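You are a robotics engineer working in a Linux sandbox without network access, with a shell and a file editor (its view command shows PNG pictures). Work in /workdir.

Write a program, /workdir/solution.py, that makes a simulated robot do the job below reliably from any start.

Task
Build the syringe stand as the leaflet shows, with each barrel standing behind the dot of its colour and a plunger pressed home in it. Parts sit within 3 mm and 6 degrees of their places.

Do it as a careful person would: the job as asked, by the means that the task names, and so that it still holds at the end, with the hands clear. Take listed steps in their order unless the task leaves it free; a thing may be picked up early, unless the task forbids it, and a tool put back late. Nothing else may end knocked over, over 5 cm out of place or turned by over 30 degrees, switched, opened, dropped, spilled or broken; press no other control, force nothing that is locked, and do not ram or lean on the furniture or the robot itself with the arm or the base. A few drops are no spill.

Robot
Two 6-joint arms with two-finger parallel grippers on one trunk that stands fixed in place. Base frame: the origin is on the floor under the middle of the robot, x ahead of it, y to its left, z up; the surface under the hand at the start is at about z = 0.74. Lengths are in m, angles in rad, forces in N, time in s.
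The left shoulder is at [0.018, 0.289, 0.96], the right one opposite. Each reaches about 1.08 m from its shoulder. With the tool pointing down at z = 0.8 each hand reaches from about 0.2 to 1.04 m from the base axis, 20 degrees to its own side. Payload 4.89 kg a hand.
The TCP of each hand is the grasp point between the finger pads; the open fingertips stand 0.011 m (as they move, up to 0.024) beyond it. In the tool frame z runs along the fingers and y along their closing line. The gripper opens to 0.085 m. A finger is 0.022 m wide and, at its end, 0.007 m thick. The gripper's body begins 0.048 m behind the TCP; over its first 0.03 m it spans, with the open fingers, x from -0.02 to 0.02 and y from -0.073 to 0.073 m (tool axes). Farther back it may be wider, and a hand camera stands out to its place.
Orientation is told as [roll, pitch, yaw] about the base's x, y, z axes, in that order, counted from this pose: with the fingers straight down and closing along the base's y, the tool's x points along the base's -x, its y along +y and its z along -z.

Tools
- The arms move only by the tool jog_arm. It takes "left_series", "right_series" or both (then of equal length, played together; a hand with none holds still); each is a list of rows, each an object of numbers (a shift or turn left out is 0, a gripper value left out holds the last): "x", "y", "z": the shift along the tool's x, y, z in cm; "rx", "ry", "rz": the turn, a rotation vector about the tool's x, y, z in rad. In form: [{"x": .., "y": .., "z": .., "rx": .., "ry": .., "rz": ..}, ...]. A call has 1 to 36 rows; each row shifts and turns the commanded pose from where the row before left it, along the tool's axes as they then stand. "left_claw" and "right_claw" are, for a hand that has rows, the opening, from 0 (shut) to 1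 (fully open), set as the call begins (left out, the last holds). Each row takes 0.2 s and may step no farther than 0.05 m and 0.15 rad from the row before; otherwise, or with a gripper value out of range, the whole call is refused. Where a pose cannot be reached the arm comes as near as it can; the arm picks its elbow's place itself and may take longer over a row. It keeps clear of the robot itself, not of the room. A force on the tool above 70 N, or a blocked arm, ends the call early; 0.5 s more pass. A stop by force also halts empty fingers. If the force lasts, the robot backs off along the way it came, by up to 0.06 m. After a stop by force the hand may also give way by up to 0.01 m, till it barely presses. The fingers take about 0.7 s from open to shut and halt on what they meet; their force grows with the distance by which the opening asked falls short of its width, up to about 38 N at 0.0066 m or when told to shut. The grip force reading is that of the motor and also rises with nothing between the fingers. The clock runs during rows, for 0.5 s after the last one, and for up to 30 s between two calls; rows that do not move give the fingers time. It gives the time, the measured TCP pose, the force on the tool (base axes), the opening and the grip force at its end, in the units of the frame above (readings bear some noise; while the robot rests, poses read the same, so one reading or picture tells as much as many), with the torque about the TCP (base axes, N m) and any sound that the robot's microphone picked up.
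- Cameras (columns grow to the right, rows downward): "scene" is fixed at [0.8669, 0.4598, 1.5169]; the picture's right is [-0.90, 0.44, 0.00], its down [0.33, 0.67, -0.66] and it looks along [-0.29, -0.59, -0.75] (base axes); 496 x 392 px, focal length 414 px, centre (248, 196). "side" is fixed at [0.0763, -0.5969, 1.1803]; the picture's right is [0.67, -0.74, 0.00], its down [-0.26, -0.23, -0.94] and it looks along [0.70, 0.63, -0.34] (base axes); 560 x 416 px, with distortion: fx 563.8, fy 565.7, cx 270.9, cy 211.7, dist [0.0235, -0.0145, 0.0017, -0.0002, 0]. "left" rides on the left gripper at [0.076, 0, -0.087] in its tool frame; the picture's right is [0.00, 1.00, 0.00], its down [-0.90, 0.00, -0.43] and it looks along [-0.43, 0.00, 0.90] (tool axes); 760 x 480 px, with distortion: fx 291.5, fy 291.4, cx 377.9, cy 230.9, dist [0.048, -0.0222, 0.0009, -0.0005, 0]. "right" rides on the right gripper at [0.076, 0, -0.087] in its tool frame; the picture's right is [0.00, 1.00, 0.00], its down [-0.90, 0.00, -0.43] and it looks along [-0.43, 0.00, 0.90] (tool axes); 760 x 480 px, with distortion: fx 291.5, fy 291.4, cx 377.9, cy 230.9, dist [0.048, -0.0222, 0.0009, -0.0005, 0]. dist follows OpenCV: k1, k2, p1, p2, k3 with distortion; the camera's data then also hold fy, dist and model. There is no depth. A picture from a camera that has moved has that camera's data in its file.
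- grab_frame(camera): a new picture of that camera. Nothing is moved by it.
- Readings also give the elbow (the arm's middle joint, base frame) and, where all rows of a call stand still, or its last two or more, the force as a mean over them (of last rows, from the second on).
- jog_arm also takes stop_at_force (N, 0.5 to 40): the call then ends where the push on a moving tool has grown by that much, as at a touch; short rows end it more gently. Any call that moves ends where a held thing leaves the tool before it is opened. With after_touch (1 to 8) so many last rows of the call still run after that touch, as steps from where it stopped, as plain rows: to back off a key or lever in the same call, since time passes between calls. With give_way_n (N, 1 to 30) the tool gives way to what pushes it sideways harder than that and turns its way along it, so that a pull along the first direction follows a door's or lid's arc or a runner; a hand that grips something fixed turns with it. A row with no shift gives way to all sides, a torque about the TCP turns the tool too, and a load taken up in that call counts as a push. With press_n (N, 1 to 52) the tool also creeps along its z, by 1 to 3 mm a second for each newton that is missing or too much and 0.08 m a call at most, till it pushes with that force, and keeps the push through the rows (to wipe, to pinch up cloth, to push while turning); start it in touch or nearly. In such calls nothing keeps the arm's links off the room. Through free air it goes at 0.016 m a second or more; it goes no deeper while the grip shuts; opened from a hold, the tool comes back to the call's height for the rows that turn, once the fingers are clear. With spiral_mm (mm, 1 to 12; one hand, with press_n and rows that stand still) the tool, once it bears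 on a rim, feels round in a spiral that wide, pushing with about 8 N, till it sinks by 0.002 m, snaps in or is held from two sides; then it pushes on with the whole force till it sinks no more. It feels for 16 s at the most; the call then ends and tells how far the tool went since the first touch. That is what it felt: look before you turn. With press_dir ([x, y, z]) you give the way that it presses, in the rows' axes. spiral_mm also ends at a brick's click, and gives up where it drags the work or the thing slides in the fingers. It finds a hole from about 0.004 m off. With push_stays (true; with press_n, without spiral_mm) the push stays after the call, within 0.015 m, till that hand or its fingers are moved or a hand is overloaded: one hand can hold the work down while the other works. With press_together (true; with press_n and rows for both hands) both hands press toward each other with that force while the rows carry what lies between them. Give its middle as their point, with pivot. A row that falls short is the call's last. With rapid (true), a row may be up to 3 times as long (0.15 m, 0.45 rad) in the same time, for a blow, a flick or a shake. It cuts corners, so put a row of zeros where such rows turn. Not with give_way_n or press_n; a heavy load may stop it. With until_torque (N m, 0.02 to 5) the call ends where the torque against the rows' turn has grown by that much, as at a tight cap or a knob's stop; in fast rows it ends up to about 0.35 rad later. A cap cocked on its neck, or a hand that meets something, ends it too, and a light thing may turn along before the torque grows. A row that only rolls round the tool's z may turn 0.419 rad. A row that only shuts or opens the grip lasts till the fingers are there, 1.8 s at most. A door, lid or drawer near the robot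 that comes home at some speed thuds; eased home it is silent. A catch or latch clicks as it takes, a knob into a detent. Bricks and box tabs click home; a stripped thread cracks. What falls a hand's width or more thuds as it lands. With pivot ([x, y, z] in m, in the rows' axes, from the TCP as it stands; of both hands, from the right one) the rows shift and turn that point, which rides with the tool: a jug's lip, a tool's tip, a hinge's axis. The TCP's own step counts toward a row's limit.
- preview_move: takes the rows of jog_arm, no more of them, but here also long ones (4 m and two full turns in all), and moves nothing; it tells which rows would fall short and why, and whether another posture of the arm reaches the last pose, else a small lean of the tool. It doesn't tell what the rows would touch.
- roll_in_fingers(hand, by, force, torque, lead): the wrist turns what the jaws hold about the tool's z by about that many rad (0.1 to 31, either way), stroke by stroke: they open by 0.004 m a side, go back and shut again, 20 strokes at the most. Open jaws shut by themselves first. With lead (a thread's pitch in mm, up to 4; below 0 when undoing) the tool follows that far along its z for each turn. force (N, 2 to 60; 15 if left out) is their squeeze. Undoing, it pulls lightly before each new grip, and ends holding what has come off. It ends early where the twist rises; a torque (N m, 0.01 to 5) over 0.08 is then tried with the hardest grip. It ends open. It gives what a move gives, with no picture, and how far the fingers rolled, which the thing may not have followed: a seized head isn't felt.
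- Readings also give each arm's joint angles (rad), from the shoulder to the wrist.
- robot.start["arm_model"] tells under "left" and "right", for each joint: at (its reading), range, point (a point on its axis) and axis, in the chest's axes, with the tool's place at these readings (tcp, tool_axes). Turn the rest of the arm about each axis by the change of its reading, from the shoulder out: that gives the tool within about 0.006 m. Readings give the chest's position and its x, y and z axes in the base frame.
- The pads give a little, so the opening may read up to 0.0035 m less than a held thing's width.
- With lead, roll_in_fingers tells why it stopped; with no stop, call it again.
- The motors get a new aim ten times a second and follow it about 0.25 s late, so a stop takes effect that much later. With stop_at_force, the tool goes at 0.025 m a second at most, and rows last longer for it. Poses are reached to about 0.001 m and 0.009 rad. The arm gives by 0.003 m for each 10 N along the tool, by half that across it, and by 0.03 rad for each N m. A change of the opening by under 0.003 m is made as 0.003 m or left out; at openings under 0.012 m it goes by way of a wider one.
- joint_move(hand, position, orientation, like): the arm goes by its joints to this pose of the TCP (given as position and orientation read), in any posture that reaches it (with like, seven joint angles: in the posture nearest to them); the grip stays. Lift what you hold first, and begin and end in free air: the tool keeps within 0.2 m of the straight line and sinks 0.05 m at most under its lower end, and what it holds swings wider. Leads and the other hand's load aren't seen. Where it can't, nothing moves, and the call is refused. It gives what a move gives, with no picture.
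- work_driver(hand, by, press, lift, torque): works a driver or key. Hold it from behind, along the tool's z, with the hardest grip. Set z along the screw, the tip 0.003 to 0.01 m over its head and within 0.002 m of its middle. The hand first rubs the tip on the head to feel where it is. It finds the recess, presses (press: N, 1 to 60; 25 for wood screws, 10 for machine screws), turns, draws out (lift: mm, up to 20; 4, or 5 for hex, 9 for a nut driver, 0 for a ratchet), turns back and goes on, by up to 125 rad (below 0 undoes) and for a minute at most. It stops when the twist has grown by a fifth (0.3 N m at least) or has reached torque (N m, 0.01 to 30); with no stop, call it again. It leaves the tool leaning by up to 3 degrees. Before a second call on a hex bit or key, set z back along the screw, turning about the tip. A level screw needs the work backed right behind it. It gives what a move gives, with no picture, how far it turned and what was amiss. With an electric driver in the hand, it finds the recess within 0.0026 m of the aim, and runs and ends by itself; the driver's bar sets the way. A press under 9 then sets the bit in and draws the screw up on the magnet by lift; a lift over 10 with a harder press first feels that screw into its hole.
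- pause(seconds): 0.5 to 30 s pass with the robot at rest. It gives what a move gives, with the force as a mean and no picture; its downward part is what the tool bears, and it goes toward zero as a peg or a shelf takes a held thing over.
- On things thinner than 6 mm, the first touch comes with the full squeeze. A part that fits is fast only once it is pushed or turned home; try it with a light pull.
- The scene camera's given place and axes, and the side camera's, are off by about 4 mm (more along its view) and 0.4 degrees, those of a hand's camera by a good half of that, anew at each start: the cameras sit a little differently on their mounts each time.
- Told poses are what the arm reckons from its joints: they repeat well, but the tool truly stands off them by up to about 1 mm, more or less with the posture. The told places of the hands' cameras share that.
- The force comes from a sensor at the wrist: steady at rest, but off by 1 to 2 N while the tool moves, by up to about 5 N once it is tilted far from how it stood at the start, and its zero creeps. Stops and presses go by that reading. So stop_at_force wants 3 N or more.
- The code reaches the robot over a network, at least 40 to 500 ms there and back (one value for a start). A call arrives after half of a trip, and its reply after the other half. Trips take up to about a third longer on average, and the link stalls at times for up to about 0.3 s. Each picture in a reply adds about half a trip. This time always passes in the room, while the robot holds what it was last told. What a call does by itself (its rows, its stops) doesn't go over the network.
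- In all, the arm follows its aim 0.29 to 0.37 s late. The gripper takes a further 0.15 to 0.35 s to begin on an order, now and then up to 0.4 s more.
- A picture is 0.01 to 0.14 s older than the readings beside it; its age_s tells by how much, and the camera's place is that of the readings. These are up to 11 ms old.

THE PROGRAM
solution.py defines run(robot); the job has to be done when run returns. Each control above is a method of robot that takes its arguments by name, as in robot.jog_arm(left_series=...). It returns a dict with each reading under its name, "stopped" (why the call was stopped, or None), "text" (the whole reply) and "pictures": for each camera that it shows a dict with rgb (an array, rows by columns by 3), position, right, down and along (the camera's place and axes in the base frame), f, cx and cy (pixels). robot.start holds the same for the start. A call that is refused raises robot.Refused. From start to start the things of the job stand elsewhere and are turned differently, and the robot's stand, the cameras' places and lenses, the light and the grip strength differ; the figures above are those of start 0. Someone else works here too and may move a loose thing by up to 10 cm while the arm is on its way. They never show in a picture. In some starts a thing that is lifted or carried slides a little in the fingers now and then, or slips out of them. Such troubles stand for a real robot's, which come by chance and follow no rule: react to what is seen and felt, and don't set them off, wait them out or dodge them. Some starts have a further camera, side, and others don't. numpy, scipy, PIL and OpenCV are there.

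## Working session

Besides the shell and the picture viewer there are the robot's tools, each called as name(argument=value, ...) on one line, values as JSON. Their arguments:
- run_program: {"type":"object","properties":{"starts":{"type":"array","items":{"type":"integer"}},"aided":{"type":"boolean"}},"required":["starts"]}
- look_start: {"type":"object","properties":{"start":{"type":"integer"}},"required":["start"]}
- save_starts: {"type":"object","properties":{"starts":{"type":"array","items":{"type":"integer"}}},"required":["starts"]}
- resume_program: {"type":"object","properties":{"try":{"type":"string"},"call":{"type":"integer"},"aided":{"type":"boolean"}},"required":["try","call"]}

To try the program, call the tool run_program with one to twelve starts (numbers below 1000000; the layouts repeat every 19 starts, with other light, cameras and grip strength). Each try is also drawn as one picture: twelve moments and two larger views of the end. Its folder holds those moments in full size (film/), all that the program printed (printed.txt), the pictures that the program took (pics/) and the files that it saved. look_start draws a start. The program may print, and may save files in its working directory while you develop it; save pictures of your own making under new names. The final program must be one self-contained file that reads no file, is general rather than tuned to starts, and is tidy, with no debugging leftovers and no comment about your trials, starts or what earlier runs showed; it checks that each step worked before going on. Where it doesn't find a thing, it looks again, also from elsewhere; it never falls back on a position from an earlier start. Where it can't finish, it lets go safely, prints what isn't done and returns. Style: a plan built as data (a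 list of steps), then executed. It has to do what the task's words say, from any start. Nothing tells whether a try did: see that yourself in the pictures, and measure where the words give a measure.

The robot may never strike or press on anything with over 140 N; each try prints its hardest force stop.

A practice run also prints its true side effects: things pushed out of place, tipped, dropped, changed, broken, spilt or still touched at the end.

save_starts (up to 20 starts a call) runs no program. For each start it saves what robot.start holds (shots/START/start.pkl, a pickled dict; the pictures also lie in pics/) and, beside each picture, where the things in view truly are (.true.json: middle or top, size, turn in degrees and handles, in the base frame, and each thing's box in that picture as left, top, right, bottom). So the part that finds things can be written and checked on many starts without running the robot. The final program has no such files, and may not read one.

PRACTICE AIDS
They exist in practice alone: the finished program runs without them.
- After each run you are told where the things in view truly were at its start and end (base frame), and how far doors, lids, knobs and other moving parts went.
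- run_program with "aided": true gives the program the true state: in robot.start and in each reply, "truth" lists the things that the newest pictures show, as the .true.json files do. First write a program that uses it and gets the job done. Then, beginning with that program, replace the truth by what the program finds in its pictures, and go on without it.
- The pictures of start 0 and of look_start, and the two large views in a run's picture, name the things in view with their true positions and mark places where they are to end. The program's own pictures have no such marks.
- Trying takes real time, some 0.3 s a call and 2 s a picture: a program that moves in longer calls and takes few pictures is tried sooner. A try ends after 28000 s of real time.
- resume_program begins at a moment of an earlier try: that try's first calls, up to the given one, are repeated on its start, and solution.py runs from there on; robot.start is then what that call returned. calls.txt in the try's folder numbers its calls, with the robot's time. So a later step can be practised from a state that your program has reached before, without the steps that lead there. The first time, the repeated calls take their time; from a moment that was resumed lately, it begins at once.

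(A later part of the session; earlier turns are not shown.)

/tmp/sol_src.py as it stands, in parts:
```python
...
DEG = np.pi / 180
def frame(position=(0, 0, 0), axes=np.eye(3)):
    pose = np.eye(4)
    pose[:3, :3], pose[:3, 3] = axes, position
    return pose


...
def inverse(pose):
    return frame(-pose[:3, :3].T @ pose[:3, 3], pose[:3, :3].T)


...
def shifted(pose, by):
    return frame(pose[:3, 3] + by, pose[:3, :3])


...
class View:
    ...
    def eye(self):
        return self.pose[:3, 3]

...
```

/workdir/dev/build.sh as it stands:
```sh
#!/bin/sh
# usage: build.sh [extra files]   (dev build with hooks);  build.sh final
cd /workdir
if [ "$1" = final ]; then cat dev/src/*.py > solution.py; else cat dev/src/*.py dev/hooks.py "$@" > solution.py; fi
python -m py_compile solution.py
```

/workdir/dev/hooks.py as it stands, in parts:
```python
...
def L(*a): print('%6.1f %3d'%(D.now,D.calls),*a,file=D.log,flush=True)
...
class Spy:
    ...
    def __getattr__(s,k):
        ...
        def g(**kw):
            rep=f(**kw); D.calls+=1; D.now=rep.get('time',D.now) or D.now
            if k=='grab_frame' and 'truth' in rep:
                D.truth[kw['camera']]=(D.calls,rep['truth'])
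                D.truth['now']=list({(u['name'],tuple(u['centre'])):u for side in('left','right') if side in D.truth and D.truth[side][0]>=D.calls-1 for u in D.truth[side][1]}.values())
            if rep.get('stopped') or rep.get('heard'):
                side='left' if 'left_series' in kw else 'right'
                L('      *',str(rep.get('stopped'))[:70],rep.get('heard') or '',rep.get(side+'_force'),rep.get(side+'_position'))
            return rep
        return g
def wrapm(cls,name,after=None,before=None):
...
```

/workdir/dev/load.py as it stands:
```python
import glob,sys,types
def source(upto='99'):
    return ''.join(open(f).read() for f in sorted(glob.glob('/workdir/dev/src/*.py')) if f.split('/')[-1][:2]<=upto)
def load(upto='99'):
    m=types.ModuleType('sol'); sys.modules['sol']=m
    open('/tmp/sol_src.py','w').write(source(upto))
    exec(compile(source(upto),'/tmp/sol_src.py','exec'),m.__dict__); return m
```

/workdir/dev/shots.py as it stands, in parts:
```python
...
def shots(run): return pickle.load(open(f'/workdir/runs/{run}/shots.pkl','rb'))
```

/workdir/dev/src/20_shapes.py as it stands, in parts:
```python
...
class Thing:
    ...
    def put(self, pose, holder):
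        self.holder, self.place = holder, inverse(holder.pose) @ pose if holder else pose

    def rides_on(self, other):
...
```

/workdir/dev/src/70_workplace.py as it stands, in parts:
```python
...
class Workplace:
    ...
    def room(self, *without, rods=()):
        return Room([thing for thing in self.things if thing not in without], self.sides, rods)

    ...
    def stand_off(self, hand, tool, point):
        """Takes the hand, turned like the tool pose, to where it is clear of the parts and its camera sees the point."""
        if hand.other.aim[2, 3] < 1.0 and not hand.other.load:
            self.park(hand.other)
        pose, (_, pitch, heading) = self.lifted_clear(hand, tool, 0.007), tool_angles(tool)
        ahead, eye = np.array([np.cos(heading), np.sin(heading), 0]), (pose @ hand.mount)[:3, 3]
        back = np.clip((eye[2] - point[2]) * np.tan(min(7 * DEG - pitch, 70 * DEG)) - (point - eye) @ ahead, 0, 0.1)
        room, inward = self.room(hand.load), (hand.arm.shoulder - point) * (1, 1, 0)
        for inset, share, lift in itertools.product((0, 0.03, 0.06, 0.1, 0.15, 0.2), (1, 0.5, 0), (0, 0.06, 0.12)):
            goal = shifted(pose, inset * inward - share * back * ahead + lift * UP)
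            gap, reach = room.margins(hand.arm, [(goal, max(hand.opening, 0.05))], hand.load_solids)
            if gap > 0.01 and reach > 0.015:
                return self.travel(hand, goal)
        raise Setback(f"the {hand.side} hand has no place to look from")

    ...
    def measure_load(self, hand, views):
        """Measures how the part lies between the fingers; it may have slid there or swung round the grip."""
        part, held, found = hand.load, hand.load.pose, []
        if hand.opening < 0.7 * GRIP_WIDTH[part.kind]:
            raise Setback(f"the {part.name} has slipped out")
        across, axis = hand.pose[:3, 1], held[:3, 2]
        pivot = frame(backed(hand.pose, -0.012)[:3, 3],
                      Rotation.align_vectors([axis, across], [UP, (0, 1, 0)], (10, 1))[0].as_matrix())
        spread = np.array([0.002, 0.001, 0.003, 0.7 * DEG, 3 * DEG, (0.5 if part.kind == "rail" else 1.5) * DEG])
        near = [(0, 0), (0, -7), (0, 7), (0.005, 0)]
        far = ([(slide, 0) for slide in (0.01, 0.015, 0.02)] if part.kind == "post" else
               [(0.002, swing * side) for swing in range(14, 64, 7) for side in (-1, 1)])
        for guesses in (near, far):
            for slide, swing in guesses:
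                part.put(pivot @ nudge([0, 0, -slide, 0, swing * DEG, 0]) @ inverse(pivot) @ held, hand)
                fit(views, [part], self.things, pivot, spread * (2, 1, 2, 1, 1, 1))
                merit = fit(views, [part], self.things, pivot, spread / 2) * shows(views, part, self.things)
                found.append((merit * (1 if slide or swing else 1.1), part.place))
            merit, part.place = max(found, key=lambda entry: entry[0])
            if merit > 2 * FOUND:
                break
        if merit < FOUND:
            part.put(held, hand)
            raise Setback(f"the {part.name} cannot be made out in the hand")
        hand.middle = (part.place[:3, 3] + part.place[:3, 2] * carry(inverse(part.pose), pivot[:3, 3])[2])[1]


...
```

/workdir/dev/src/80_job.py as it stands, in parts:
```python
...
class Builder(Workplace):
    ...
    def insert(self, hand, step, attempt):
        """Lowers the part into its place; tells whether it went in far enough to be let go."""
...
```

View /workdir/view/a.png

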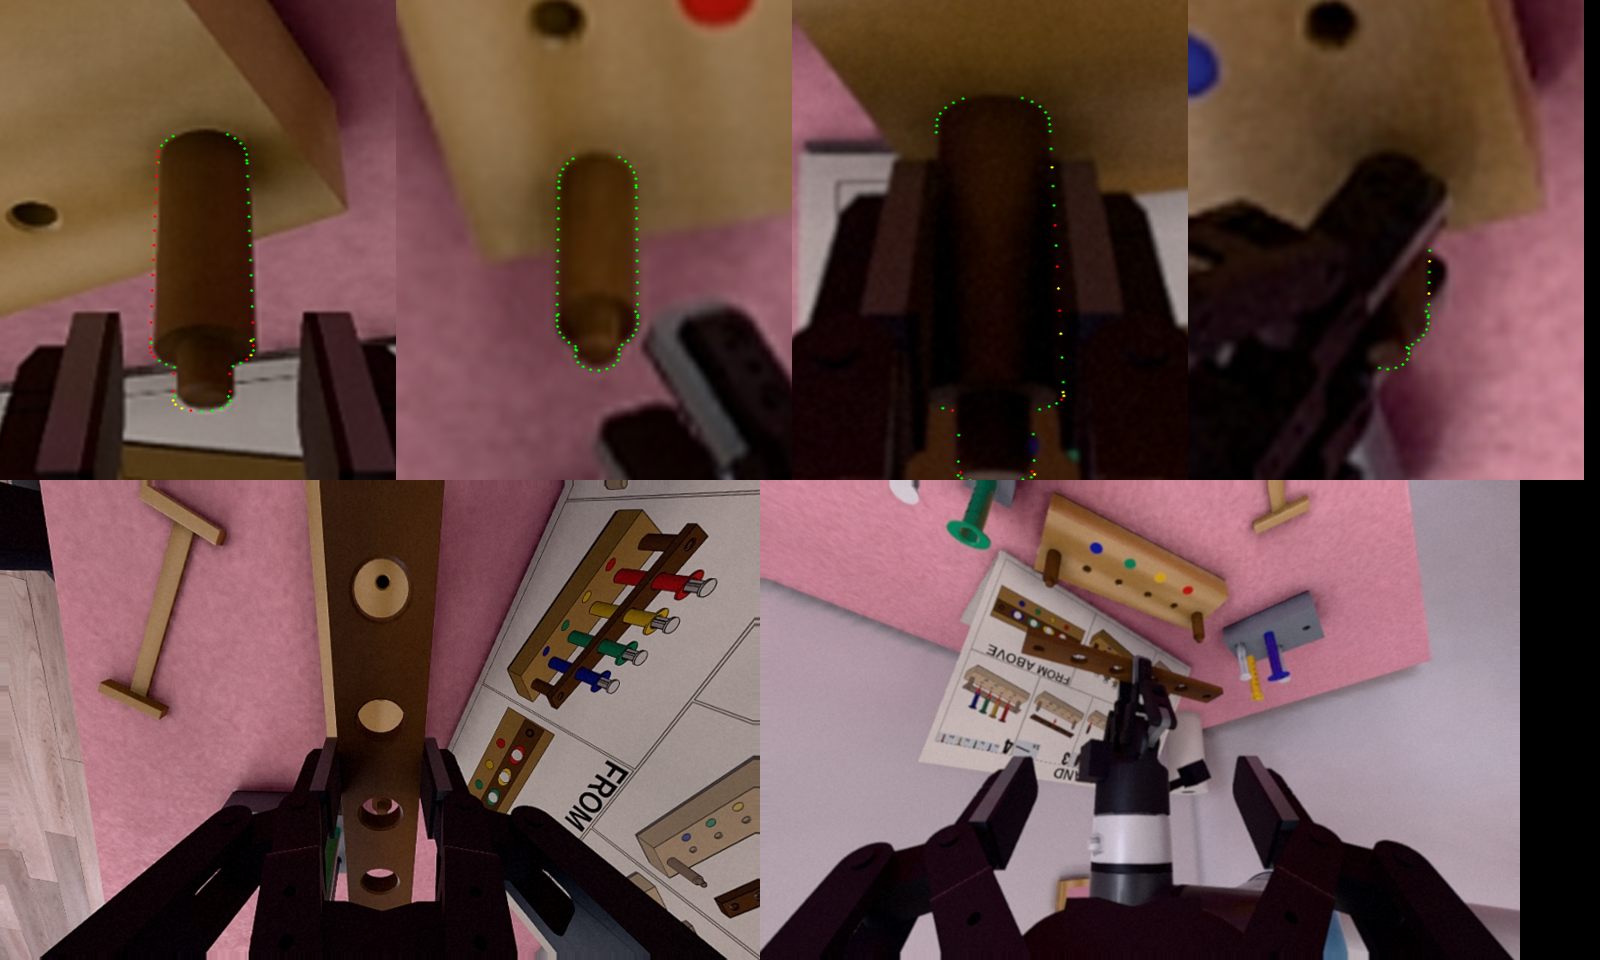

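```bash
cd /workdir && cat > /tmp/a.py <<'EOF'
import sys; sys.path.insert(0,'/workdir/dev')
from data import *
for sh in shots('016_start0')[-14::3]:
    R=sh['things'][0][2][:3,:3]; print(sh['call'],np.abs(R.T@R-np.eye(3)).max())
EOF
python /tmp/a.py
python - <<'EOF'
p='dev/src/20_shapes.py'; s=open(p).read()
s=s.replace('''        self.holder, self.place = holder, inverse(holder.pose) @ pose if holder else pose
''','''        place = inverse(holder.pose) @ pose if holder else pose
        self.holder, self.place = holder, frame(place[:3, 3], Rotation.from_matrix(place[:3, :3]).as_matrix())
''')
open(p,'w').write(s)
p='dev/src/70_workplace.py'; s=open(p).read()
s=s.replace('''        room, inward = self.room(hand.load), (hand.arm.shoulder - point) * (1, 1, 0)
''','''        room, inward = self.room(hand.load), (hand.arm.shoulder - point) * (1, 1, 0)
        if hand.load and hand.load.kind == "rail":      # it would hide what lies right under it
            pose = shifted(pose, 0.075 * pose[:3, 1] * np.sign(pose[:3, 1] @ inward))
''')
s=s.replace('''        spread = np.array([0.002, 0.001, 0.003, 0.7 * DEG, 3 * DEG, (0.5 if part.kind == "rail" else 1.5) * DEG])
        near = [(0, 0), (0, -7), (0, 7), (0.005, 0)]
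        far = ([(slide, 0) for slide in (0.01, 0.015, 0.02)] if part.kind == "post" else
               [(0.002, swing * side) for swing in range(14, 64, 7) for side in (-1, 1)])
''','''        spread = np.array([0.002, 0.001, 0.003, 0.5 * DEG, 3 * DEG, (0.5 if part.kind == "rail" else 1.5) * DEG])
        near = [(0, 0), (0.005, 0), (0, -7), (0, 7)]
        far = [(0.002, swing * side) for swing in range(14, 64, 7) for side in (-1, 1)]
        if part.kind == "post":                         # held at its middle, it only slides
            spread[4], near, far = 0.7 * DEG, near[:2], [(0.01, 0), (0.015, 0), (0.02, 0)]
''')
open(p,'w').write(s)
p='dev/hooks.py'; s=open(p).read()
s=s.replace('''            return rep
''','''            if 'spiral_mm' in kw: L('      text',rep['text'][:420].replace('\\n',' | '))
            return rep
''')
open(p,'w').write(s)
EOF
dev/build.sh; cat > dev/lg.sh <<'EOF'
#!/bin/sh
# lg.sh run [from-line] : compact log
cut -c1-${W:-175} /workdir/runs/$1/log.txt | grep -v 'track r. base\|track l. base\|  bring\|  let_go\|  line_up' | sed -n "${2:-8},${3:-\$}p"
EOF
chmod +x dev/lg.sh
```

```text
70 2.095170321680939e-06
74 6.285554555840456e-06
79 5.6568815859470156e-05
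83 0.0001696952094698556
90 0.0015262379935089276
```

run_program(starts=[0,1,12], aided=true)

```text
start 0: the program ran to its end; ended at 277 s after 103 calls; force stops 0; side effects: none; picture: runs/017_start0/film.png
truly, at the start (base frame, m): syringe stand base middle [0.749, -0.083, 0.758], turned -78.0 degrees; stand post middle [0.626, 0.181, 0.797], turned -63.0 degrees; stand post middle [0.697, -0.341, 0.797], turned -66.0 degrees; stand rail middle [0.583, -0.148, 0.757], turned -85.0 degrees; syringe barrel middle [0.756, -0.341, 0.805], turned 24.0 degrees; syringe barrel middle [0.707, 0.251, 0.805], turned -63.0 degrees; syringe barrel middle [0.781, -0.275, 0.805], turned -66.0 degrees; syringe barrel middle [0.685, 0.184, 0.805], turned 27.0 degrees; syringe plunger middle [0.802, -0.32, 0.794], turned -66.0 degrees; syringe plunger middle [0.73, 0.207, 0.794], turned -63.0 degrees; syringe plunger middle [0.736, -0.296, 0.794], turned -66.0 degrees; syringe plunger middle [0.663, 0.228, 0.794], turned -63.0 degrees; drying block middle [0.672, 0.205, 0.758], turned -63.0 degrees; rail rest middle [0.583, -0.148, 0.746], turned -85.0 degrees; drying block middle [0.744, -0.319, 0.758], turned -66.0 degrees
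truly, at the end (base frame, m): syringe stand base middle [0.749, -0.076, 0.758], turned -79.0 degrees; stand post middle [0.737, 0.036, 0.797], turned -64.0 degrees; stand post middle [0.78, -0.184, 0.797], turned -65.0 degrees; stand rail middle [0.594, -0.145, 0.757], turned -85.0 degrees; syringe barrel middle [0.756, -0.341, 0.805], turned 24.0 degrees; syringe barrel middle [0.707, 0.251, 0.805], turned -63.0 degrees; syringe barrel middle [0.781, -0.275, 0.805], turned -66.0 degrees; syringe barrel middle [0.685, 0.184, 0.805], turned 27.0 degrees; syringe plunger middle [0.802, -0.32, 0.794], turned -66.0 degrees; syringe plunger middle [0.73, 0.207, 0.794], turned -63.0 degrees; syringe plunger middle [0.736, -0.295, 0.794], turned -66.0 degrees; syringe plunger middle [0.663, 0.228, 0.794], turned -63.0 degrees; rail rest middle [0.589, -0.146, 0.746], turned -84.0 degrees; drying block middle [0.744, -0.319, 0.758], turned -66.0 degrees; drying block middle [0.672, 0.205, 0.758], turned -63.0 degrees; syringe leaflet middle [0.991, -0.035, 0.873], turned -92.0 degrees
Setback while trying to build in the rail: the right hand did not get where it should: stopped in row 6 (right hand): the held thing left the tool; the commanded pose is now the measured one.
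CRASH build in the rail RuntimeError('no recovery yet')
VERDICT False po0.5 po0.3 ra191.2 ba199.8/-74 ba225.1/13 ba179.2/13 ba133.5/13 pl217.0 pl246.9 pl203.4 pl161.5

start 1: the program ran to its end; ended at 670 s after 285 calls; force stops 0; side effects: plunger blue is still touched; picture: runs/017_start1/film.png
truly, at the start (base frame, m): syringe stand base middle [0.819, 0.071, 0.758], turned -73.0 degrees; stand post middle [0.683, 0.337, 0.797], turned -96.0 degrees; stand post middle [0.737, -0.172, 0.797], turned -76.0 degrees; stand rail middle [0.622, 0.051, 0.757], turned -105.0 degrees; syringe barrel middle [0.795, -0.182, 0.805], turned 14.0 degrees; syringe barrel middle [0.789, 0.351, 0.805], turned -96.0 degrees; syringe barrel middle [0.831, -0.122, 0.805], turned -76.0 degrees; syringe barrel middle [0.734, 0.306, 0.805], turned -6.0 degrees; syringe plunger middle [0.844, -0.17, 0.794], turned -76.0 degrees; syringe plunger middle [0.784, 0.301, 0.794], turned -96.0 degrees; syringe plunger middle [0.783, -0.134, 0.794], turned -76.0 degrees; syringe plunger middle [0.739, 0.356, 0.794], turned -96.0 degrees; drying block middle [0.735, 0.331, 0.758], turned -96.0 degrees; drying block middle [0.787, -0.159, 0.758], turned -76.0 degrees; rail rest middle [0.622, 0.051, 0.746], turned -105.0 degrees; syringe leaflet middle [1.019, 0.135, 0.873], turned -89.0 degrees
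truly, at the end (base frame, m): syringe stand base middle [0.819, 0.077, 0.758], turned -75.0 degrees; stand post middle [0.8, 0.188, 0.797], turned -106.0 degrees; stand post middle [0.857, -0.029, 0.797], turned -90.0 degrees; stand rail middle [0.828, 0.08, 0.823], turned -75.0 degrees; syringe barrel middle [0.811, 0.146, 0.805], turned 107.0 degrees; syringe barrel middle [0.822, 0.102, 0.805], turned -70.0 degrees; syringe barrel middle [0.834, 0.058, 0.805], turned -77.0 degrees; syringe barrel middle [0.846, 0.013, 0.805], turned -63.0 degrees; syringe plunger middle [0.846, 0.013, 0.832], turned -58.0 degrees; syringe plunger middle [0.784, 0.301, 0.794], turned -96.0 degrees; syringe plunger middle [0.834, 0.057, 0.832], turned -88.0 degrees; syringe plunger middle [0.822, 0.102, 0.855], turned -103.0 degrees; syringe leaflet middle [1.019, 0.135, 0.873], turned -89.0 degrees; rail rest middle [0.622, 0.051, 0.746], turned -105.0 degrees; drying block middle [0.735, 0.331, 0.758], turned -96.0 degrees; drying block middle [0.787, -0.159, 0.758], turned -76.0 degrees
Setback while trying to build in the plunger: the plunger cannot be made out in the hand.
CRASH build in the plunger RuntimeError('no recovery yet')
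VERDICT False po0.5 po0.8 ra0.8 ba0.6/2 ba0.9/5 ba0.9/-2 ba0.7/12 pl51.9 pl24.8 pl1.9 pl1.8

start 12: the program ran to its end; ended at 266 s after 107 calls; force stops 0; side effects: none; picture: runs/017_start12/film.png
truly, at the start (base frame, m): syringe stand base middle [0.921, 0.019, 0.758], turned -84.0 degrees; stand post middle [0.822, 0.278, 0.797], turned -97.0 degrees; stand post middle [0.819, -0.25, 0.797], turned -92.0 degrees; stand rail middle [0.767, -0.037, 0.757], turned -62.0 degrees; syringe barrel middle [0.872, -0.276, 0.805], turned -2.0 degrees; syringe barrel middle [0.928, 0.29, 0.805], turned -97.0 degrees; syringe barrel middle [0.923, -0.228, 0.805], turned -92.0 degrees; syringe barrel middle [0.872, 0.246, 0.805], turned -7.0 degrees; syringe plunger middle [0.922, -0.278, 0.794], turned -92.0 degrees; syringe plunger middle [0.922, 0.24, 0.794], turned -97.0 degrees; syringe plunger middle [0.873, -0.226, 0.794], turned -92.0 degrees; syringe plunger middle [0.879, 0.296, 0.794], turned -97.0 degrees; drying block middle [0.874, 0.271, 0.758], turned -97.0 degrees; drying block middle [0.871, -0.251, 0.758], turned -92.0 degrees; rail rest middle [0.767, -0.037, 0.746], turned -62.0 degrees
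truly, at the end (base frame, m): syringe stand base middle [0.923, 0.026, 0.758], turned -87.0 degrees; stand post middle [0.927, 0.139, 0.797], turned -85.0 degrees; stand post middle [0.938, -0.085, 0.797], turned -89.0 degrees; stand rail middle [0.767, -0.037, 0.757], turned -62.0 degrees; syringe barrel middle [0.872, -0.276, 0.805], turned -2.0 degrees; syringe barrel middle [0.928, 0.29, 0.805], turned -97.0 degrees; syringe barrel middle [0.923, -0.228, 0.805], turned -92.0 degrees; syringe barrel middle [0.872, 0.246, 0.805], turned -7.0 degrees; syringe plunger middle [0.922, -0.278, 0.794], turned -92.0 degrees; syringe plunger middle [0.922, 0.24, 0.794], turned -97.0 degrees; syringe plunger middle [0.873, -0.226, 0.794], turned -92.0 degrees; syringe plunger middle [0.879, 0.296, 0.794], turned -97.0 degrees; rail rest middle [0.767, -0.037, 0.746], turned -62.0 degrees; drying block middle [0.871, -0.251, 0.758], turned -92.0 degrees; drying block middle [0.874, 0.271, 0.758], turned -97.0 degrees; syringe leaflet middle [1.165, 0.037, 0.873], turned -77.0 degrees
Setback while trying to build in the rail: the rail is not where it was.
CRASH build in the rail RuntimeError('no recovery yet')
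VERDICT False po0.7 po0.9 ra189.6 ba161.1/80 ba205.4/80 ba231.8/-5 ba186.1/-5 pl149.2 pl194.2 pl239.5 pl197.7
```

```bash
cd /workdir && W=460 dev/lg.sh 017_start0 | grep -v 'load\|track' ; W=460 dev/lg.sh 017_start12 | grep -v 'load\|track . block\|track ..* post'; dev/lg.sh 017_start1 36 | grep -v text
```

```text
 108.1  32 == build in the post 0.112
 108.1  32   fetch right 0.695 -0.340 0.808 r0 t30 h10 ahead 10.0
 130.3  40   fetched op 0.0175
 140.0  42     watch 0.783 -0.003 1.083 r0 t40 h-90
 148.6  48       * stopped in row 8 (right hand): the force on the tool changed by as muc  [0.4, -0.9, 0.1] [0.7774, -0.1907, 0.8151]
 148.6  48     spiral
 166.8  49       text time: 166.8 | left_position: [0.7832, -0.0025, 1.083] | left_orientation: [-0.002, -0.696, -1.569] | left_force: [3.1, -0.1, -1.5] | left_mean force: [3.04, -0.09, -1.4] | left_wrist_torque: [-0.04, 0.4, -0.25] | left_opening: 0.0853 | left_gripper_force: 0.1 | left_joint angles: [0.18, 0.689, 0.0, 0.969, 1.805, 0.888, -1.337] | left_elbow: [0.3252, 0.3649, 1.2878] | right_position: [0.778, -0.184, 0.8073] | right_orientation: [0.005,
 166.8  51   insert False 0.777 -0.184 0.806 r0 t30 h-3 height 0.1
 177.6  58       * stopped in row 8 (right hand): the force on the tool changed by as muc  [1.2, -0.3, 0.7] [0.7772, -0.1862, 0.8149]
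 177.6  58     spiral
 182.9  59       * stopped in row 3 (right hand): it sank and bears again, or is held fro  [0.7, -1.3, 1.8] [0.7773, -0.1856, 0.807]
 182.9  59       text time: 182.9 | left_position: [0.7835, -0.0027, 1.0828] | left_orientation: [-0.002, -0.697, -1.568] | left_force: [2.9, -0.4, -1.8] | left_mean force: [3.12, -0.33, -1.33] | left_wrist_torque: [-0.04, 0.39, -0.24] | left_opening: 0.0853 | left_gripper_force: 0.0 | left_joint angles: [0.18, 0.689, 0.0, 0.969, 1.805, 0.888, -1.337] | left_elbow: [0.3252, 0.3649, 1.2878] | right_position: [0.7773, -0.1856, 0.807] | right_orientation: [0.
 182.9  61   insert True 0.777 -0.186 0.807 r0 t31 h11 height -0.1
 189.5  65     seated post q 0.96 c 0.81 err   1.1   0.6  -1.7 rel   0.0  -0.8  -0.6 lean 0.2/0 skew 15.0
 189.5  65 == build in the post -0.112
 189.5  65   fetch left 0.622 0.183 0.808 r0 t30 h-18 ahead 10.0
 215.7  74   fetched op 0.0181
 228.4  77     watch 0.742 -0.149 1.082 r-0 t40 h90
 237.2  83       * stopped in row 9 (left hand): the force on the tool changed by as much  [2.6, -1.5, -0.1] [0.7353, 0.0368, 0.8154]
 237.2  83     spiral
 241.9  84       * stopped in row 3 (left hand): it sank and bears again, or is held from  [2.2, -1.6, 0.2] [0.734, 0.038, 0.8079]
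 241.9  84       text time: 241.9 | left_position: [0.734, 0.038, 0.8079] | left_orientation: [-0.005, -0.53, -0.328] | left_force: [2.2, -1.6, 0.2] | left_mean force: [3.23, -1.62, 4.92] | left_wrist_torque: [0.07, 0.15, 0.06] | left_opening: 0.0181 | left_gripper_force: 37.8 | left_joint angles: [0.342, 0.778, 0.0, 1.651, 2.96, 1.573, 0.012] | left_elbow: [0.3389, 0.313, 1.2629] | right_position: [0.7415, -0.1495, 1.082] | right_orientation: [0.002, -0.6
 241.9  86   insert True 0.734 0.038 0.807 r-0 t30 h-19 height -0.6
 248.6  90     seated post q 0.98 c 0.86 err   1.6   1.1  -1.7 rel  -0.1   0.2  -0.7 lean 0.2/0 skew 14.4
 248.6  90 == build in the rail 0.0
 248.6  90   fetch right 0.585 -0.147 0.771 r0 t-0 h95 ahead 0.0
 273.5  99   fetched op 0.034
 275.7 100       * stopped in row 6 (right hand): the held thing left the tool; the comma  [0.2, -0.2, 0.2] [0.5965, -0.1404, 0.9234]
 275.7 100 !!!! travel the right hand did not get where it should: stopped in row 6 (right hand): the held thing left the tool; the commanded pose is now the measured one fits [0.96 0.55 0.94]
 275.7 100   recover
 275.7 100 CRASH RuntimeError('no recovery yet')
 275.7 103 VERDICT False po0.5 po0.3 ra191.2 ba199.8/-74 ba225.1/13 ba179.2/13 ba133.5/13 pl217.0 pl246.9 pl203.4 pl161.5
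 275.7 103 cpu 39
  93.3  31 == build in the post 0.112
  93.3  31   fetch right 0.814 -0.250 0.810 r0 t30 h-2 ahead 10.0
 113.0  39   fetched op 0.018
 122.0  41     watch 0.896 0.087 1.085 r0 t40 h-75
 122.0  43     track r base q 0.86 c 0.97 err   0.9  -1.3   1.0 dyaw -0.3
 122.0  43     track l base q 0.78 c 0.91 err  -0.8   0.0  -0.0 dyaw -0.2
 128.8  47       * stopped in row 8 (right hand): the force on the tool changed by as muc  [2.1, -2.1, -1.0] [0.9384, -0.0927, 0.8171]
 128.8  47     spiral
 132.0  48       * stopped in row 3 (right hand): it sank and bears again, or is held fro  [0.6, -2.4, 0.1] [0.9377, -0.0932, 0.8097]
 132.0  48       text time: 132.0 | left_position: [0.8966, 0.0867, 1.0845] | left_orientation: [-0.003, -0.698, -1.307] | left_force: [0.1, 0.5, -1.0] | left_mean force: [-0.06, 0.3, -1.2] | left_wrist_torque: [-0.09, 0.0, -0.06] | left_opening: 0.0852 | left_gripper_force: 0.1 | left_joint angles: [0.061, 0.845, 0.0, 0.719, 1.822, 0.915, -1.161] | left_elbow: [0.3769, 0.3941, 1.2418] | right_position: [0.9377, -0.0932, 0.8097] | right_orientation: [0.002
 132.0  50   insert True 0.937 -0.093 0.810 r0 t30 h5 height -0.3
 138.0  54     seated post q 0.98 c 0.74 err   0.7  -1.7  -0.1 rel  -1.0  -0.5  -1.1 lean 0.6/0 skew -0.0
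 138.0  54 == build in the post -0.112
 138.0  54   fetch left 0.818 0.276 0.812 r0 t30 h-7 ahead 10.0
 161.2  63   fetched op 0.018
 172.6  66     watch 0.872 -0.049 1.081 r-0 t40 h75
 172.6  68     track l base q 0.88 c 0.97 err  -0.5  -0.8  -1.1 dyaw -0.3
 172.6  68     track r base q 0.82 c 0.95 err   1.7  -0.9   1.8 dyaw -0.5
 179.4  72       * stopped in row 9 (left hand): the force on the tool changed by as much  [1.2, -0.7, -0.4] [0.914, 0.1308, 0.8152]
 179.4  72     spiral
 197.2  73       text time: 197.2 | left_position: [0.9138, 0.1368, 0.8075] | left_orientation: [-0.003, -0.515, 0.099] | left_force: [-6.6, -4.0, 8.1] | left_mean force: [0.8, -0.61, 7.81] | left_wrist_torque: [0.03, 0.27, -0.02] | left_opening: 0.018 | left_gripper_force: 31.5 | left_joint angles: [0.209, 1.021, 0.0, 1.119, 2.637, 1.717, 0.271] | left_elbow: [0.413, 0.3378, 1.1819] | right_position: [0.872, -0.0487, 1.0817] | right_orientation: [0.003, -
 197.2  75   insert False 0.913 0.138 0.808 r-0 t30 h6 height -0.7
 204.8  82       * stopped in row 9 (left hand): the force on the tool changed by as much  [1.2, -0.8, 0.1] [0.9146, 0.1377, 0.8146]
 204.8  82     spiral
 222.6  83       text time: 222.6 | left_position: [0.9189, 0.1395, 0.8074] | left_orientation: [0.013, -0.524, 0.078] | left_force: [-2.8, 7.2, 7.3] | left_mean force: [-0.07, -0.71, 7.79] | left_wrist_torque: [0.19, 0.32, -0.03] | left_opening: 0.018 | left_gripper_force: 30.4 | left_joint angles: [0.208, 1.031, 0.0, 1.105, 2.639, 1.724, 0.25] | left_elbow: [0.4152, 0.338, 1.1781] | right_position: [0.8721, -0.0485, 1.0817] | right_orientation: [0.003, -
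 222.6  85   insert False 0.919 0.140 0.807 r1 t30 h4 height -1.3
 230.4  92       * stopped in row 9 (left hand): the force on the tool changed by as much  [0.8, -0.6, -0.2] [0.9187, 0.1388, 0.8142]
 230.4  92     spiral
 248.4  93       text time: 248.4 | left_position: [0.9228, 0.1383, 0.8071] | left_orientation: [-0.007, -0.53, 0.061] | left_force: [-0.6, 7.7, 7.8] | left_mean force: [0.28, -0.74, 7.87] | left_wrist_torque: [0.34, 0.0, -0.03] | left_opening: 0.018 | left_gripper_force: 30.7 | left_joint angles: [0.201, 1.037, 0.0, 1.101, 2.655, 1.695, 0.227] | left_elbow: [0.4169, 0.3399, 1.177] | right_position: [0.8722, -0.0485, 1.0817] | right_orientation: [0.003, -0
 248.4  95   insert True 0.923 0.139 0.807 r-0 t30 h3 height -0.5
 254.1  99     seated post q 0.91 c 0.81 err  -0.7  -1.0  -1.9 rel   0.6  -0.7  -0.9 lean 1.1/0 skew 1.0
 254.1  99 == build in the rail 0.0
 254.1  99   fetch left 0.752 -0.010 0.773 r-0 t30 h-62 ahead 63.1
 262.5 102     track l rail q 0.67 c 0.90 err  -0.7   0.0  -0.5 rel   0.6   0.4   0.6 dyaw 0.1 lean 0.0/0
 265.5 104 !!!! track the rail is not where it was fits [0.9  0.26 0.86]
 265.5 104   recover
 265.5 104 CRASH RuntimeError('no recovery yet')
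 265.5 107 VERDICT False po0.7 po0.9 ra189.6 ba161.1/80 ba205.4/80 ba231.8/-5 ba186.1/-5 pl149.2 pl194.2 pl239.5 pl197.7
 265.5 107 cpu 41
 197.7  72       * stopped in row 9 (left hand): the force on the tool changed by as much  [-1.1, -0.7, -2.5] [0.7916, 0.1846, 0.816]
 197.7  72     spiral
 215.5  75     load 6 q [0.69 0.71 0.65 0.71] moved 2.1 0.1 err   1.1  -1.1  -0.8 rel   1.8  -1.0  -0.8 lean 0.1/1 op 0.018 mid -0.0
 215.5  75   insert False 0.794 0.189 0.810 r0 t30 h-14 height -0.5
 217.9  78     load 6 q [0.86 0.72 0.86 0.72] moved 2.1 0.2 err   0.0  -0.2  -0.5 rel   1.0  -0.1  -0.4 lean 0.3/1 op 0.018 mid 0.0
 220.3  81     load 6 q [0.8  0.74 0.8  0.74] moved 0.1 0.1 err  -0.5  -0.3  -1.0 rel   0.5  -0.2  -0.8 lean 0.3/0 op 0.018 mid 0.0
 224.1  82       * stopped in row 10 (left hand): the force on the tool changed by as muc  [-1.2, -0.5, -0.8] [0.7953, 0.1895, 0.8091]
 224.1  84     load 15 q [0.62 0.56 0.69 0.7  0.65 0.57 0.55 0.56] moved 0.1 0.1 err  -0.2  -0.4  -0.7 rel   0.8  -0.1  -0.5 lean 0.3/0 op 0.018 mid -0.0
 224.1  84   insert True 0.795 0.189 0.810 r0 t30 h-16 height -0.2
 230.0  88     seated post q 0.95 c 0.87 err  -0.5  -0.1  -0.4 rel   0.5  -0.1  -0.5 lean 0.8/0 skew -30.2
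 230.0  88 == build in the rail 0.0
 230.0  88   fetch left 0.622 0.050 0.770 r0 t-0 h-105 ahead 0.0
 238.7  91     track l rail q 0.64 c 0.59 err  -0.5  -0.5  -2.0 rel   0.5  -0.5  -2.0 dyaw 0.4 lean 0.0/0
 242.0  93     track l rail q 0.79 c 0.48 err  -0.8  -0.7  -0.9 rel   0.2  -0.7  -1.0 dyaw 0.4 lean 0.0/0
 249.2  96   fetched op 0.034
 263.9  99     watch 0.704 -0.133 1.134 r0 t40 h60
 263.9 101     track l base q 0.69 c 0.91 err  -0.8  -0.1   0.1 dyaw -0.4
 263.9 101     track r base q 0.64 c 0.94 err  -0.6  -2.3  -1.0 dyaw -0.5
 263.9 101     load 12 q [0.58 0.84 0.58 0.84 0.56 0.84 0.58 0.84] moved 0.9 0.5 err  -0.7  -1.5  -0.3 rel   0.1  -1.4  -0.4 dyaw -0.4 lean 0.6/0 op 0.034 mid 0.1
 268.3 104     load 60 q [0.49 0.86 0.49 0.86 0.48 0.86 0.48 0.86] moved 0.2 0.2 err  -1.3  -0.3  -0.2 rel  -0.5  -0.3   0.1 dyaw 0.4 lean 0.3/0 op 0.034 mid -0.1
 276.6 105       * stopped in row 10 (left hand): the force on the tool changed by as muc  [0.3, 0.1, 0.3] [0.829, 0.0792, 0.8379]
 276.6 107     load 60 q [0.5  0.85 0.5  0.85 0.52 0.85 0.51 0.85] moved 0.3 0.1 err  -1.1  -0.3  -0.6 rel  -0.4  -0.3  -0.1 dyaw 0.4 lean 0.4/0 op 0.034 mid -0.0
 276.6 107   insert True 0.828 0.078 0.838 r0 t-0 h-76 height -0.1
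 286.6 111     seated rail q 0.69 c 0.95 err  -0.9  -0.6  -0.2 rel  -0.4  -0.4  -0.1 dyaw 0.4 lean 0.6/0 skew -0.2
 286.6 111 == build in the red barrel -0.069
 286.6 111   fetch right 0.785 -0.185 0.842 r0 t50 h7 ahead 12.0
 301.6 115     track r block q 0.72 c 0.87 err  -0.7  -0.9  -0.3 dyaw 0.6
 304.8 117     track r block q 0.51 c 0.89 err  -0.7  -1.0  -0.2 dyaw 0.6
 304.8 117     track rr red barrel q 0.73 c 0.86 err   1.1  -1.3  -1.0 rel   1.7  -1.1  -1.0 dyaw 0.6 lean 1.6/0
 312.7 120   fetched op 0.0172
 324.4 123     watch 0.631 0.098 1.086 r-0 t40 h15
 324.4 125     track r base q 0.73 c 0.89 err  -0.4  -1.3  -1.2 dyaw -0.3
 324.4 125     track l base q 0.91 c 0.94 err  -0.5  -0.4  -0.1 dyaw -0.3
 324.4 125     seated rail q 0.61 c 0.95 err  -0.8  -1.4  -1.4 rel  -0.4  -0.1  -0.2 dyaw 0.4 lean 0.1/0 skew -0.3
 324.4 125     load 12 q [0.7  0.94 0.7  0.93 0.58 0.95 0.65 0.95] moved 3.6 1.3 err  -0.7  -1.8  -0.8 rel  -0.3  -0.5   0.4 dyaw 0.4 lean 1.4/2 op 0.0172 mid -1.2
 328.7 128     load 12 q [0.71 0.93 0.72 0.93 0.71 0.93 0.74 0.93] moved 1.0 0.2 err  -1.0  -2.2  -0.8 rel  -0.3  -0.9   0.0 dyaw 0.6 lean 0.4/1 op 0.0172 mid -1.3
 336.7 131     load 12 q [0.87 0.73 0.87 0.73 0.87 0.73 0.88 0.73] moved 0.8 0.3 err  -0.6  -1.9  -1.1 rel   0.1  -0.7  -0.5 dyaw 0.4 lean 0.6/1 op 0.0172 mid -1.4
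 336.7 131   insert True 0.810 0.138 0.856 r-1 t49 h98 height 17.0
 343.1 135     seated red barrel q 0.85 c 0.62 err  -0.6  -0.4  -1.0 rel   0.2   0.9  -0.3 dyaw 0.3 lean 0.7/0 skew 2.7
 343.1 135 == build in the blue barrel 0.069
 343.1 135   fetch left 0.725 0.301 0.842 r0 t50 h32 ahead 12.0
 357.7 139     track l block q 0.82 c 0.91 err  -1.2   0.3  -0.0 dyaw -0.1
 360.9 141     track l block q 0.68 c 0.91 err  -1.2   0.1  -0.2 dyaw -0.2
 360.9 141     track ll blue barrel q 0.64 c 0.88 err   1.3   1.8  -0.7 rel   2.1   3.0   0.0 dyaw -0.2 lean 2.7/0
 368.7 144   fetched op 0.0172
 380.1 147     watch 0.714 -0.119 1.086 r0 t40 h45
 380.1 149     track l base q 0.70 c 0.85 err  -0.9  -0.2  -0.6 dyaw -0.2
 380.1 149     track r base q 0.59 c 0.94 err   0.1  -1.8  -1.2 dyaw -0.4
 380.1 149     seated rail q 0.57 c 0.92 err  -0.5   0.6  -1.2 rel   0.4   0.8  -0.6 dyaw 0.2 lean 0.4/0 skew -0.5
 380.1 149     load 12 q [0.71 0.95 0.65 0.94 0.66 0.94 0.7  0.94] moved 1.1 1.9 err  -0.9  -0.1  -0.0 rel  -0.0   0.1   0.5 dyaw -5.5 lean 2.3/3 op 0.0172 mid 0.2
 384.4 152     load 12 q [0.77 0.89 0.78 0.89 0.77 0.89 0.66 0.91] moved 0.7 0.6 err  -1.0   0.8   0.2 rel  -0.1   0.9   0.7 dyaw -5.5 lean 0.7/1 op 0.0172 mid 0.3
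 392.8 155     load 12 q [0.84 0.89 0.84 0.89 0.81 0.88 0.85 0.89] moved 2.7 1.4 err  -0.0  -0.7   0.4 rel   0.9  -0.3   0.4 dyaw -5.3 lean 2.1/0 op 0.0172 mid -0.0
 392.8 155   insert True 0.840 0.015 0.857 r-1 t48 h-37 height 13.9
 399.3 159     seated blue barrel q 0.81 c 0.82 err  -0.3  -0.9  -0.2 rel   0.4  -0.6  -0.1 dyaw -9.4 lean 1.2/0 skew 1.0
 399.3 159 == build in the green barrel 0.023
 399.3 159   fetch left 0.827 -0.115 0.840 r0 t45 h-68 ahead 12.0
 407.8 162     track l block q 0.83 c 0.88 err  -1.1   0.3  -0.3 dyaw 0.1
 411.8 164     track l block q 0.72 c 0.78 err  -1.1   0.1  -0.4 dyaw 0.1
 411.8 164     track ll green barrel q 0.83 c 0.80 err  -0.6  -1.3  -1.0 rel   0.1  -1.0  -0.9 dyaw 0.1 lean 1.2/0
 419.6 167   fetched op 0.0172
 432.9 170     watch 0.655 0.010 1.086 r-0 t40 h15
 432.9 172     track l base q 0.80 c 0.88 err  -0.9   0.3  -0.1 dyaw -0.4
 432.9 172     track r base q 0.86 c 0.95 err  -0.3  -1.7  -0.8 dyaw -0.5
 432.9 172     seated rail q 0.74 c 0.93 err  -0.7  -0.1  -0.4 rel   0.2  -0.3  -0.4 dyaw -0.6 lean 0.2/0 skew -0.2
 432.9 172     load 12 q [0.74 0.93 0.74 0.93 0.73 0.92 0.73 0.93] moved 2.7 2.3 err  -1.5   0.1   0.3 rel  -0.6  -0.2   0.4 dyaw 1.7 lean 2.6/2 op 0.0172 mid 0.5
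 437.2 175     load 12 q [0.78 0.93 0.78 0.93 0.57 0.94 0.77 0.95] moved 0.2 0.3 err  -0.9   0.7   0.1 rel  -0.1   0.4   0.2 dyaw 1.8 lean 0.2/1 op 0.0172 mid 0.4
 443.0 176       * stopped in row 19 (left hand): the force on the tool changed by as muc  [-0.8, 0.9, -0.5] [0.8329, 0.0633, 0.8879]
 443.0 178     load 12 q [0.81 0.81 0.79 0.83 0.52 0.81 0.79 0.81] moved 0.4 0.5 err  -1.8   0.8  -0.1 rel  -0.8   0.5  -0.1 dyaw 1.8 lean 0.4/1 op 0.0172 mid 0.1
 443.0 178   insert False 0.831 0.063 0.888 r1 t43 h-69 height 50.4
 446.1 181     load 12 q [0.78 0.92 0.79 0.92 0.6  0.94 0.78 0.92] moved 0.3 0.3 err  -1.4   1.0   0.1 rel  -0.7   0.7   0.3 dyaw 2.0 lean 0.2/1 op 0.0172 mid 0.4
 448.9 184     load 12 q [0.76 0.91 0.77 0.91 0.53 0.93 0.79 0.95] moved 0.1 0.4 err  -0.8   0.9  -0.4 rel   0.0   0.7  -0.4 dyaw 2.9 lean 0.1/1 op 0.0172 mid 0.5
 456.7 187     load 12 q [0.74 0.78 0.71 0.78 0.7  0.78 0.71 0.78] moved 1.6 0.2 err  -0.8  -0.1   0.1 rel   0.1  -0.2   0.1 dyaw 3.0 lean 0.2/1 op 0.0172 mid 0.3
 456.7 187   insert True 0.831 0.063 0.858 r1 t43 h-69 height 19.6
 463.2 191     seated green barrel q 0.80 c 0.80 err  -1.8   1.2   0.1 rel  -0.6   1.0   0.0 dyaw 2.6 lean 0.3/0 skew 0.9
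 463.2 191 == build in the yellow barrel -0.023
 463.2 191   fetch left 0.780 0.351 0.840 r-0 t45 h-6 ahead 12.0
 471.1 194     track l block q 0.78 c 0.83 err  -2.0   0.6   0.4 dyaw -0.1
 474.3 196     track l block q 0.69 c 0.82 err  -2.4   0.7   0.1 dyaw -0.2
 474.3 196     track ll yellow barrel q 0.88 c 0.87 err  -1.6  -0.2  -0.2 rel  -0.4  -0.3  -0.3 dyaw -0.2 lean 0.4/0
 481.8 199   fetched op 0.0172
 496.4 202     watch 0.820 -0.083 1.086 r-0 t40 h90
 496.4 204     track l base q 0.76 c 0.73 err  -0.9  -0.3  -0.0 dyaw -0.3
 496.4 204     track r base q 0.60 c 0.89 err  -0.2  -1.1  -2.0 dyaw -0.4
 496.4 204     seated rail q 0.71 c 0.87 err  -0.2   0.3  -0.6 rel   0.8   0.6  -0.6 dyaw -0.5 lean 0.2/0 skew -0.2
 496.4 204     load 12 q [0.71 0.95 0.71 0.95 0.68 0.94 0.7  0.95] moved 2.1 0.7 err  -1.5  -0.3   0.4 rel  -0.6   0.0   0.5 dyaw -0.5 lean 1.0/1 op 0.0172 mid 0.3
 500.7 207     load 12 q [0.82 0.94 0.82 0.94 0.81 0.94 0.82 0.94] moved 0.2 0.1 err  -1.1  -0.1  -0.3 rel  -0.3   0.3  -0.4 dyaw -0.1 lean 0.2/0 op 0.0172 mid 0.1
 508.9 210     load 12 q [0.8  0.9  0.77 0.92 0.76 0.92 0.81 0.9 ] moved 1.7 0.7 err  -0.9   0.0   0.5 rel  -0.2   0.2   0.4 dyaw 0.2 lean 0.9/0 op 0.0172 mid 0.1
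 508.9 210   insert True 0.814 0.100 0.858 r-0 t45 h15 height 17.9
 515.4 214     seated yellow barrel q 0.94 c 0.90 err  -0.3  -0.6  -0.1 rel   0.5  -0.3  -0.1 dyaw 0.3 lean 1.0/0 skew 1.7
 515.4 214 == square the red barrel -0.069
 515.4 214 == square the blue barrel 0.069
 515.4 214 == square the green barrel 0.023
 515.4 214 == square the yellow barrel -0.023
 515.4 214 == build in the plunger 0.023
 515.4 214   fetch right 0.773 -0.136 0.827 r0 t50 h14 ahead 12.0
 530.0 218     track r block q 0.77 c 0.91 err  -1.0  -1.4  -0.3 dyaw 0.4
 533.2 220     track r block q 0.45 c 0.91 err  -1.0  -1.3  -0.6 dyaw 0.5
 533.2 220     track rr plunger q 0.87 c 0.96 err  -0.3  -1.6  -0.1 rel   0.4  -1.3  -0.1 lean 0.1/0
 540.7 223   fetched op 0.0133
 551.8 226     watch 0.799 0.184 1.118 r0 t28 h-75
 551.8 228     track r base q 0.66 c 0.70 err  -0.2  -1.5  -0.4 dyaw -0.4
 551.8 228     track l base q 0.86 c 0.70 err  -0.3   0.3  -0.2 dyaw -0.3
 551.8 228     seated green barrel q 0.86 c 0.79 err  -0.6  -0.8   0.0 rel  -0.4   0.7   0.4 dyaw 0.8 lean 0.4/0 skew -0.8
 551.8 228     load 12 q [0.81 0.7  0.8  0.7  0.8  0.71 0.82 0.69] moved 1.3 0.4 err  -0.7  -1.3  -0.3 rel  -0.5   0.3   0.1 lean 0.1/0 op 0.0133 mid -1.5
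 555.9 231     load 12 q [0.8  0.76 0.8  0.76 0.8  0.76 0.77 0.54] moved 0.2 0.2 err  -0.5  -1.2  -0.9 rel  -0.3   0.2  -0.6 lean 0.4/0 op 0.0133 mid -1.5
 563.4 234     load 60 q [0.91 0.34 0.91 0.35 0.68 0.38 0.67 0.22] moved 0.3 0.1 err  -1.1  -1.9  -0.8 rel  -0.8  -0.4  -0.5 lean 0.3/0 op 0.0133 mid -1.5
 563.4 234   insert True 0.825 0.055 0.890 r-0 t50 h15 height 26.3
 571.8 238     seated plunger q 0.93 c 0.79 err  -0.5  -1.2  -0.7 rel  -0.1   0.2  -0.2 lean 0.4/0 skew 0.3
 571.8 238 == build in the plunger 0.069
 571.8 238   fetch right 0.834 -0.174 0.826 r0 t50 h14 ahead 12.0
 579.7 241     track r block q 0.76 c 0.86 err  -1.7  -1.3  -0.2 dyaw 0.5
 582.9 243     track r block q 0.53 c 0.86 err  -1.7  -1.1  -0.4 dyaw 0.5
 582.9 243     track rr plunger q 0.92 c 0.97 err  -1.3  -1.4   0.1 rel  -0.9   0.1   0.6 lean 0.2/0
 590.5 246   fetched op 0.0133
 594.5 247     watch 0.799 0.184 1.118 r0 t28 h-75
 594.5 249     track r base q 0.78 c 0.65 err  -0.6  -1.6  -0.4 dyaw -0.3
 594.5 249     track l base q 0.86 c 0.71 err  -0.3   0.2  -0.3 dyaw -0.3
 594.5 249     seated blue barrel q 0.91 c 0.72 err   0.1  -1.6  -0.2 rel   0.6  -0.0   0.2 dyaw -3.5 lean 0.9/0 skew 5.8
 594.5 249     load 12 q [0.78 0.83 0.78 0.83 0.76 0.83 0.8  0.83] moved 2.1 0.3 err  -1.2  -1.4  -0.6 rel  -0.6   0.2  -0.2 lean 0.5/0 op 0.0133 mid -1.6
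 599.0 252     load 12 q [0.78 0.76 0.79 0.76 0.82 0.76 0.65 0.51] moved 0.1 0.3 err  -0.5  -1.4  -0.4 rel   0.0   0.1  -0.1 lean 0.6/0 op 0.0133 mid -1.6
 606.5 255     load 60 q [0.82 0.33 0.93 0.36 0.76 0.19 0.63 0.3 ] moved 1.5 0.9 err  -2.0  -1.8  -0.5 rel  -1.4  -0.4  -0.2 lean 0.3/0 op 0.0133 mid -1.4
 606.5 255   insert True 0.836 0.007 0.890 r-0 t51 h30 height 25.6
 614.3 259     seated plunger q 0.79 c 0.62 err  -0.8  -1.6  -0.6 rel  -0.3  -0.1  -0.3 lean 0.3/0 skew 14.9
 614.3 259 == build in the plunger -0.023
 614.3 259   fetch left 0.728 0.357 0.827 r0 t50 h-6 ahead 12.0
 628.4 263     track l block q 0.79 c 0.91 err  -1.3   0.4  -0.2 dyaw -0.2
 631.5 265     track l block q 0.72 c 0.91 err  -1.5   0.3  -0.2 dyaw -0.2
 631.5 265     track ll plunger q 0.84 c 0.97 err  -0.8   0.2   0.2 rel  -0.3   1.7   0.5 lean 0.1/0
 639.0 268   fetched op 0.0133
 651.2 271     watch 0.821 -0.084 1.087 r-0 t40 h90
 651.2 273     track l base q 0.76 c 0.73 err  -0.9  -0.4  -0.0 dyaw -0.3
 651.2 273     track r base q 0.59 c 0.90 err  -0.0  -1.5  -1.5 dyaw -0.3
 651.2 273     seated yellow barrel q 0.94 c 0.92 err  -0.2  -0.7  -0.0 rel   0.7  -0.2   0.0 dyaw 0.4 lean 1.3/0 skew 1.7
 651.2 273     load 12 q [0.79 0.79 0.79 0.79 0.74 0.79 0.8  0.79] moved 1.6 0.3 err  -1.2   0.0   0.3 rel  -0.3   0.5   0.3 lean 0.2/0 op 0.0133 mid -0.1
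 655.7 276     load 12 q [0.79 0.65 0.79 0.65 0.79 0.65 0.67 0.42] moved 2.0 1.9 err  -0.6  -0.5  -0.1 rel   0.2  -0.1   0.3 lean 2.1/1 op 0.0124 mid 0.2
 658.5 279     load 12 q [0.76 0.7  0.76 0.7  0.74 0.69 0.73 0.57] moved 0.1 0.2 err  -0.6  -0.6  -0.2 rel   0.3  -0.3   0.2 lean 0.3/1 op 0.0124 mid 0.3
 666.1 282 !!!! measure_load the plunger cannot be made out in the hand fits [0.39 0.39 0.  ]
 666.1 282   recover
 666.1 282 CRASH RuntimeError('no recovery yet')
 666.1 285 VERDICT False po0.5 po0.8 ra0.8 ba0.6/2 ba0.9/5 ba0.9/-2 ba0.7/12 pl51.9 pl24.8 pl1.9 pl1.8
 666.1 285 cpu 99
```

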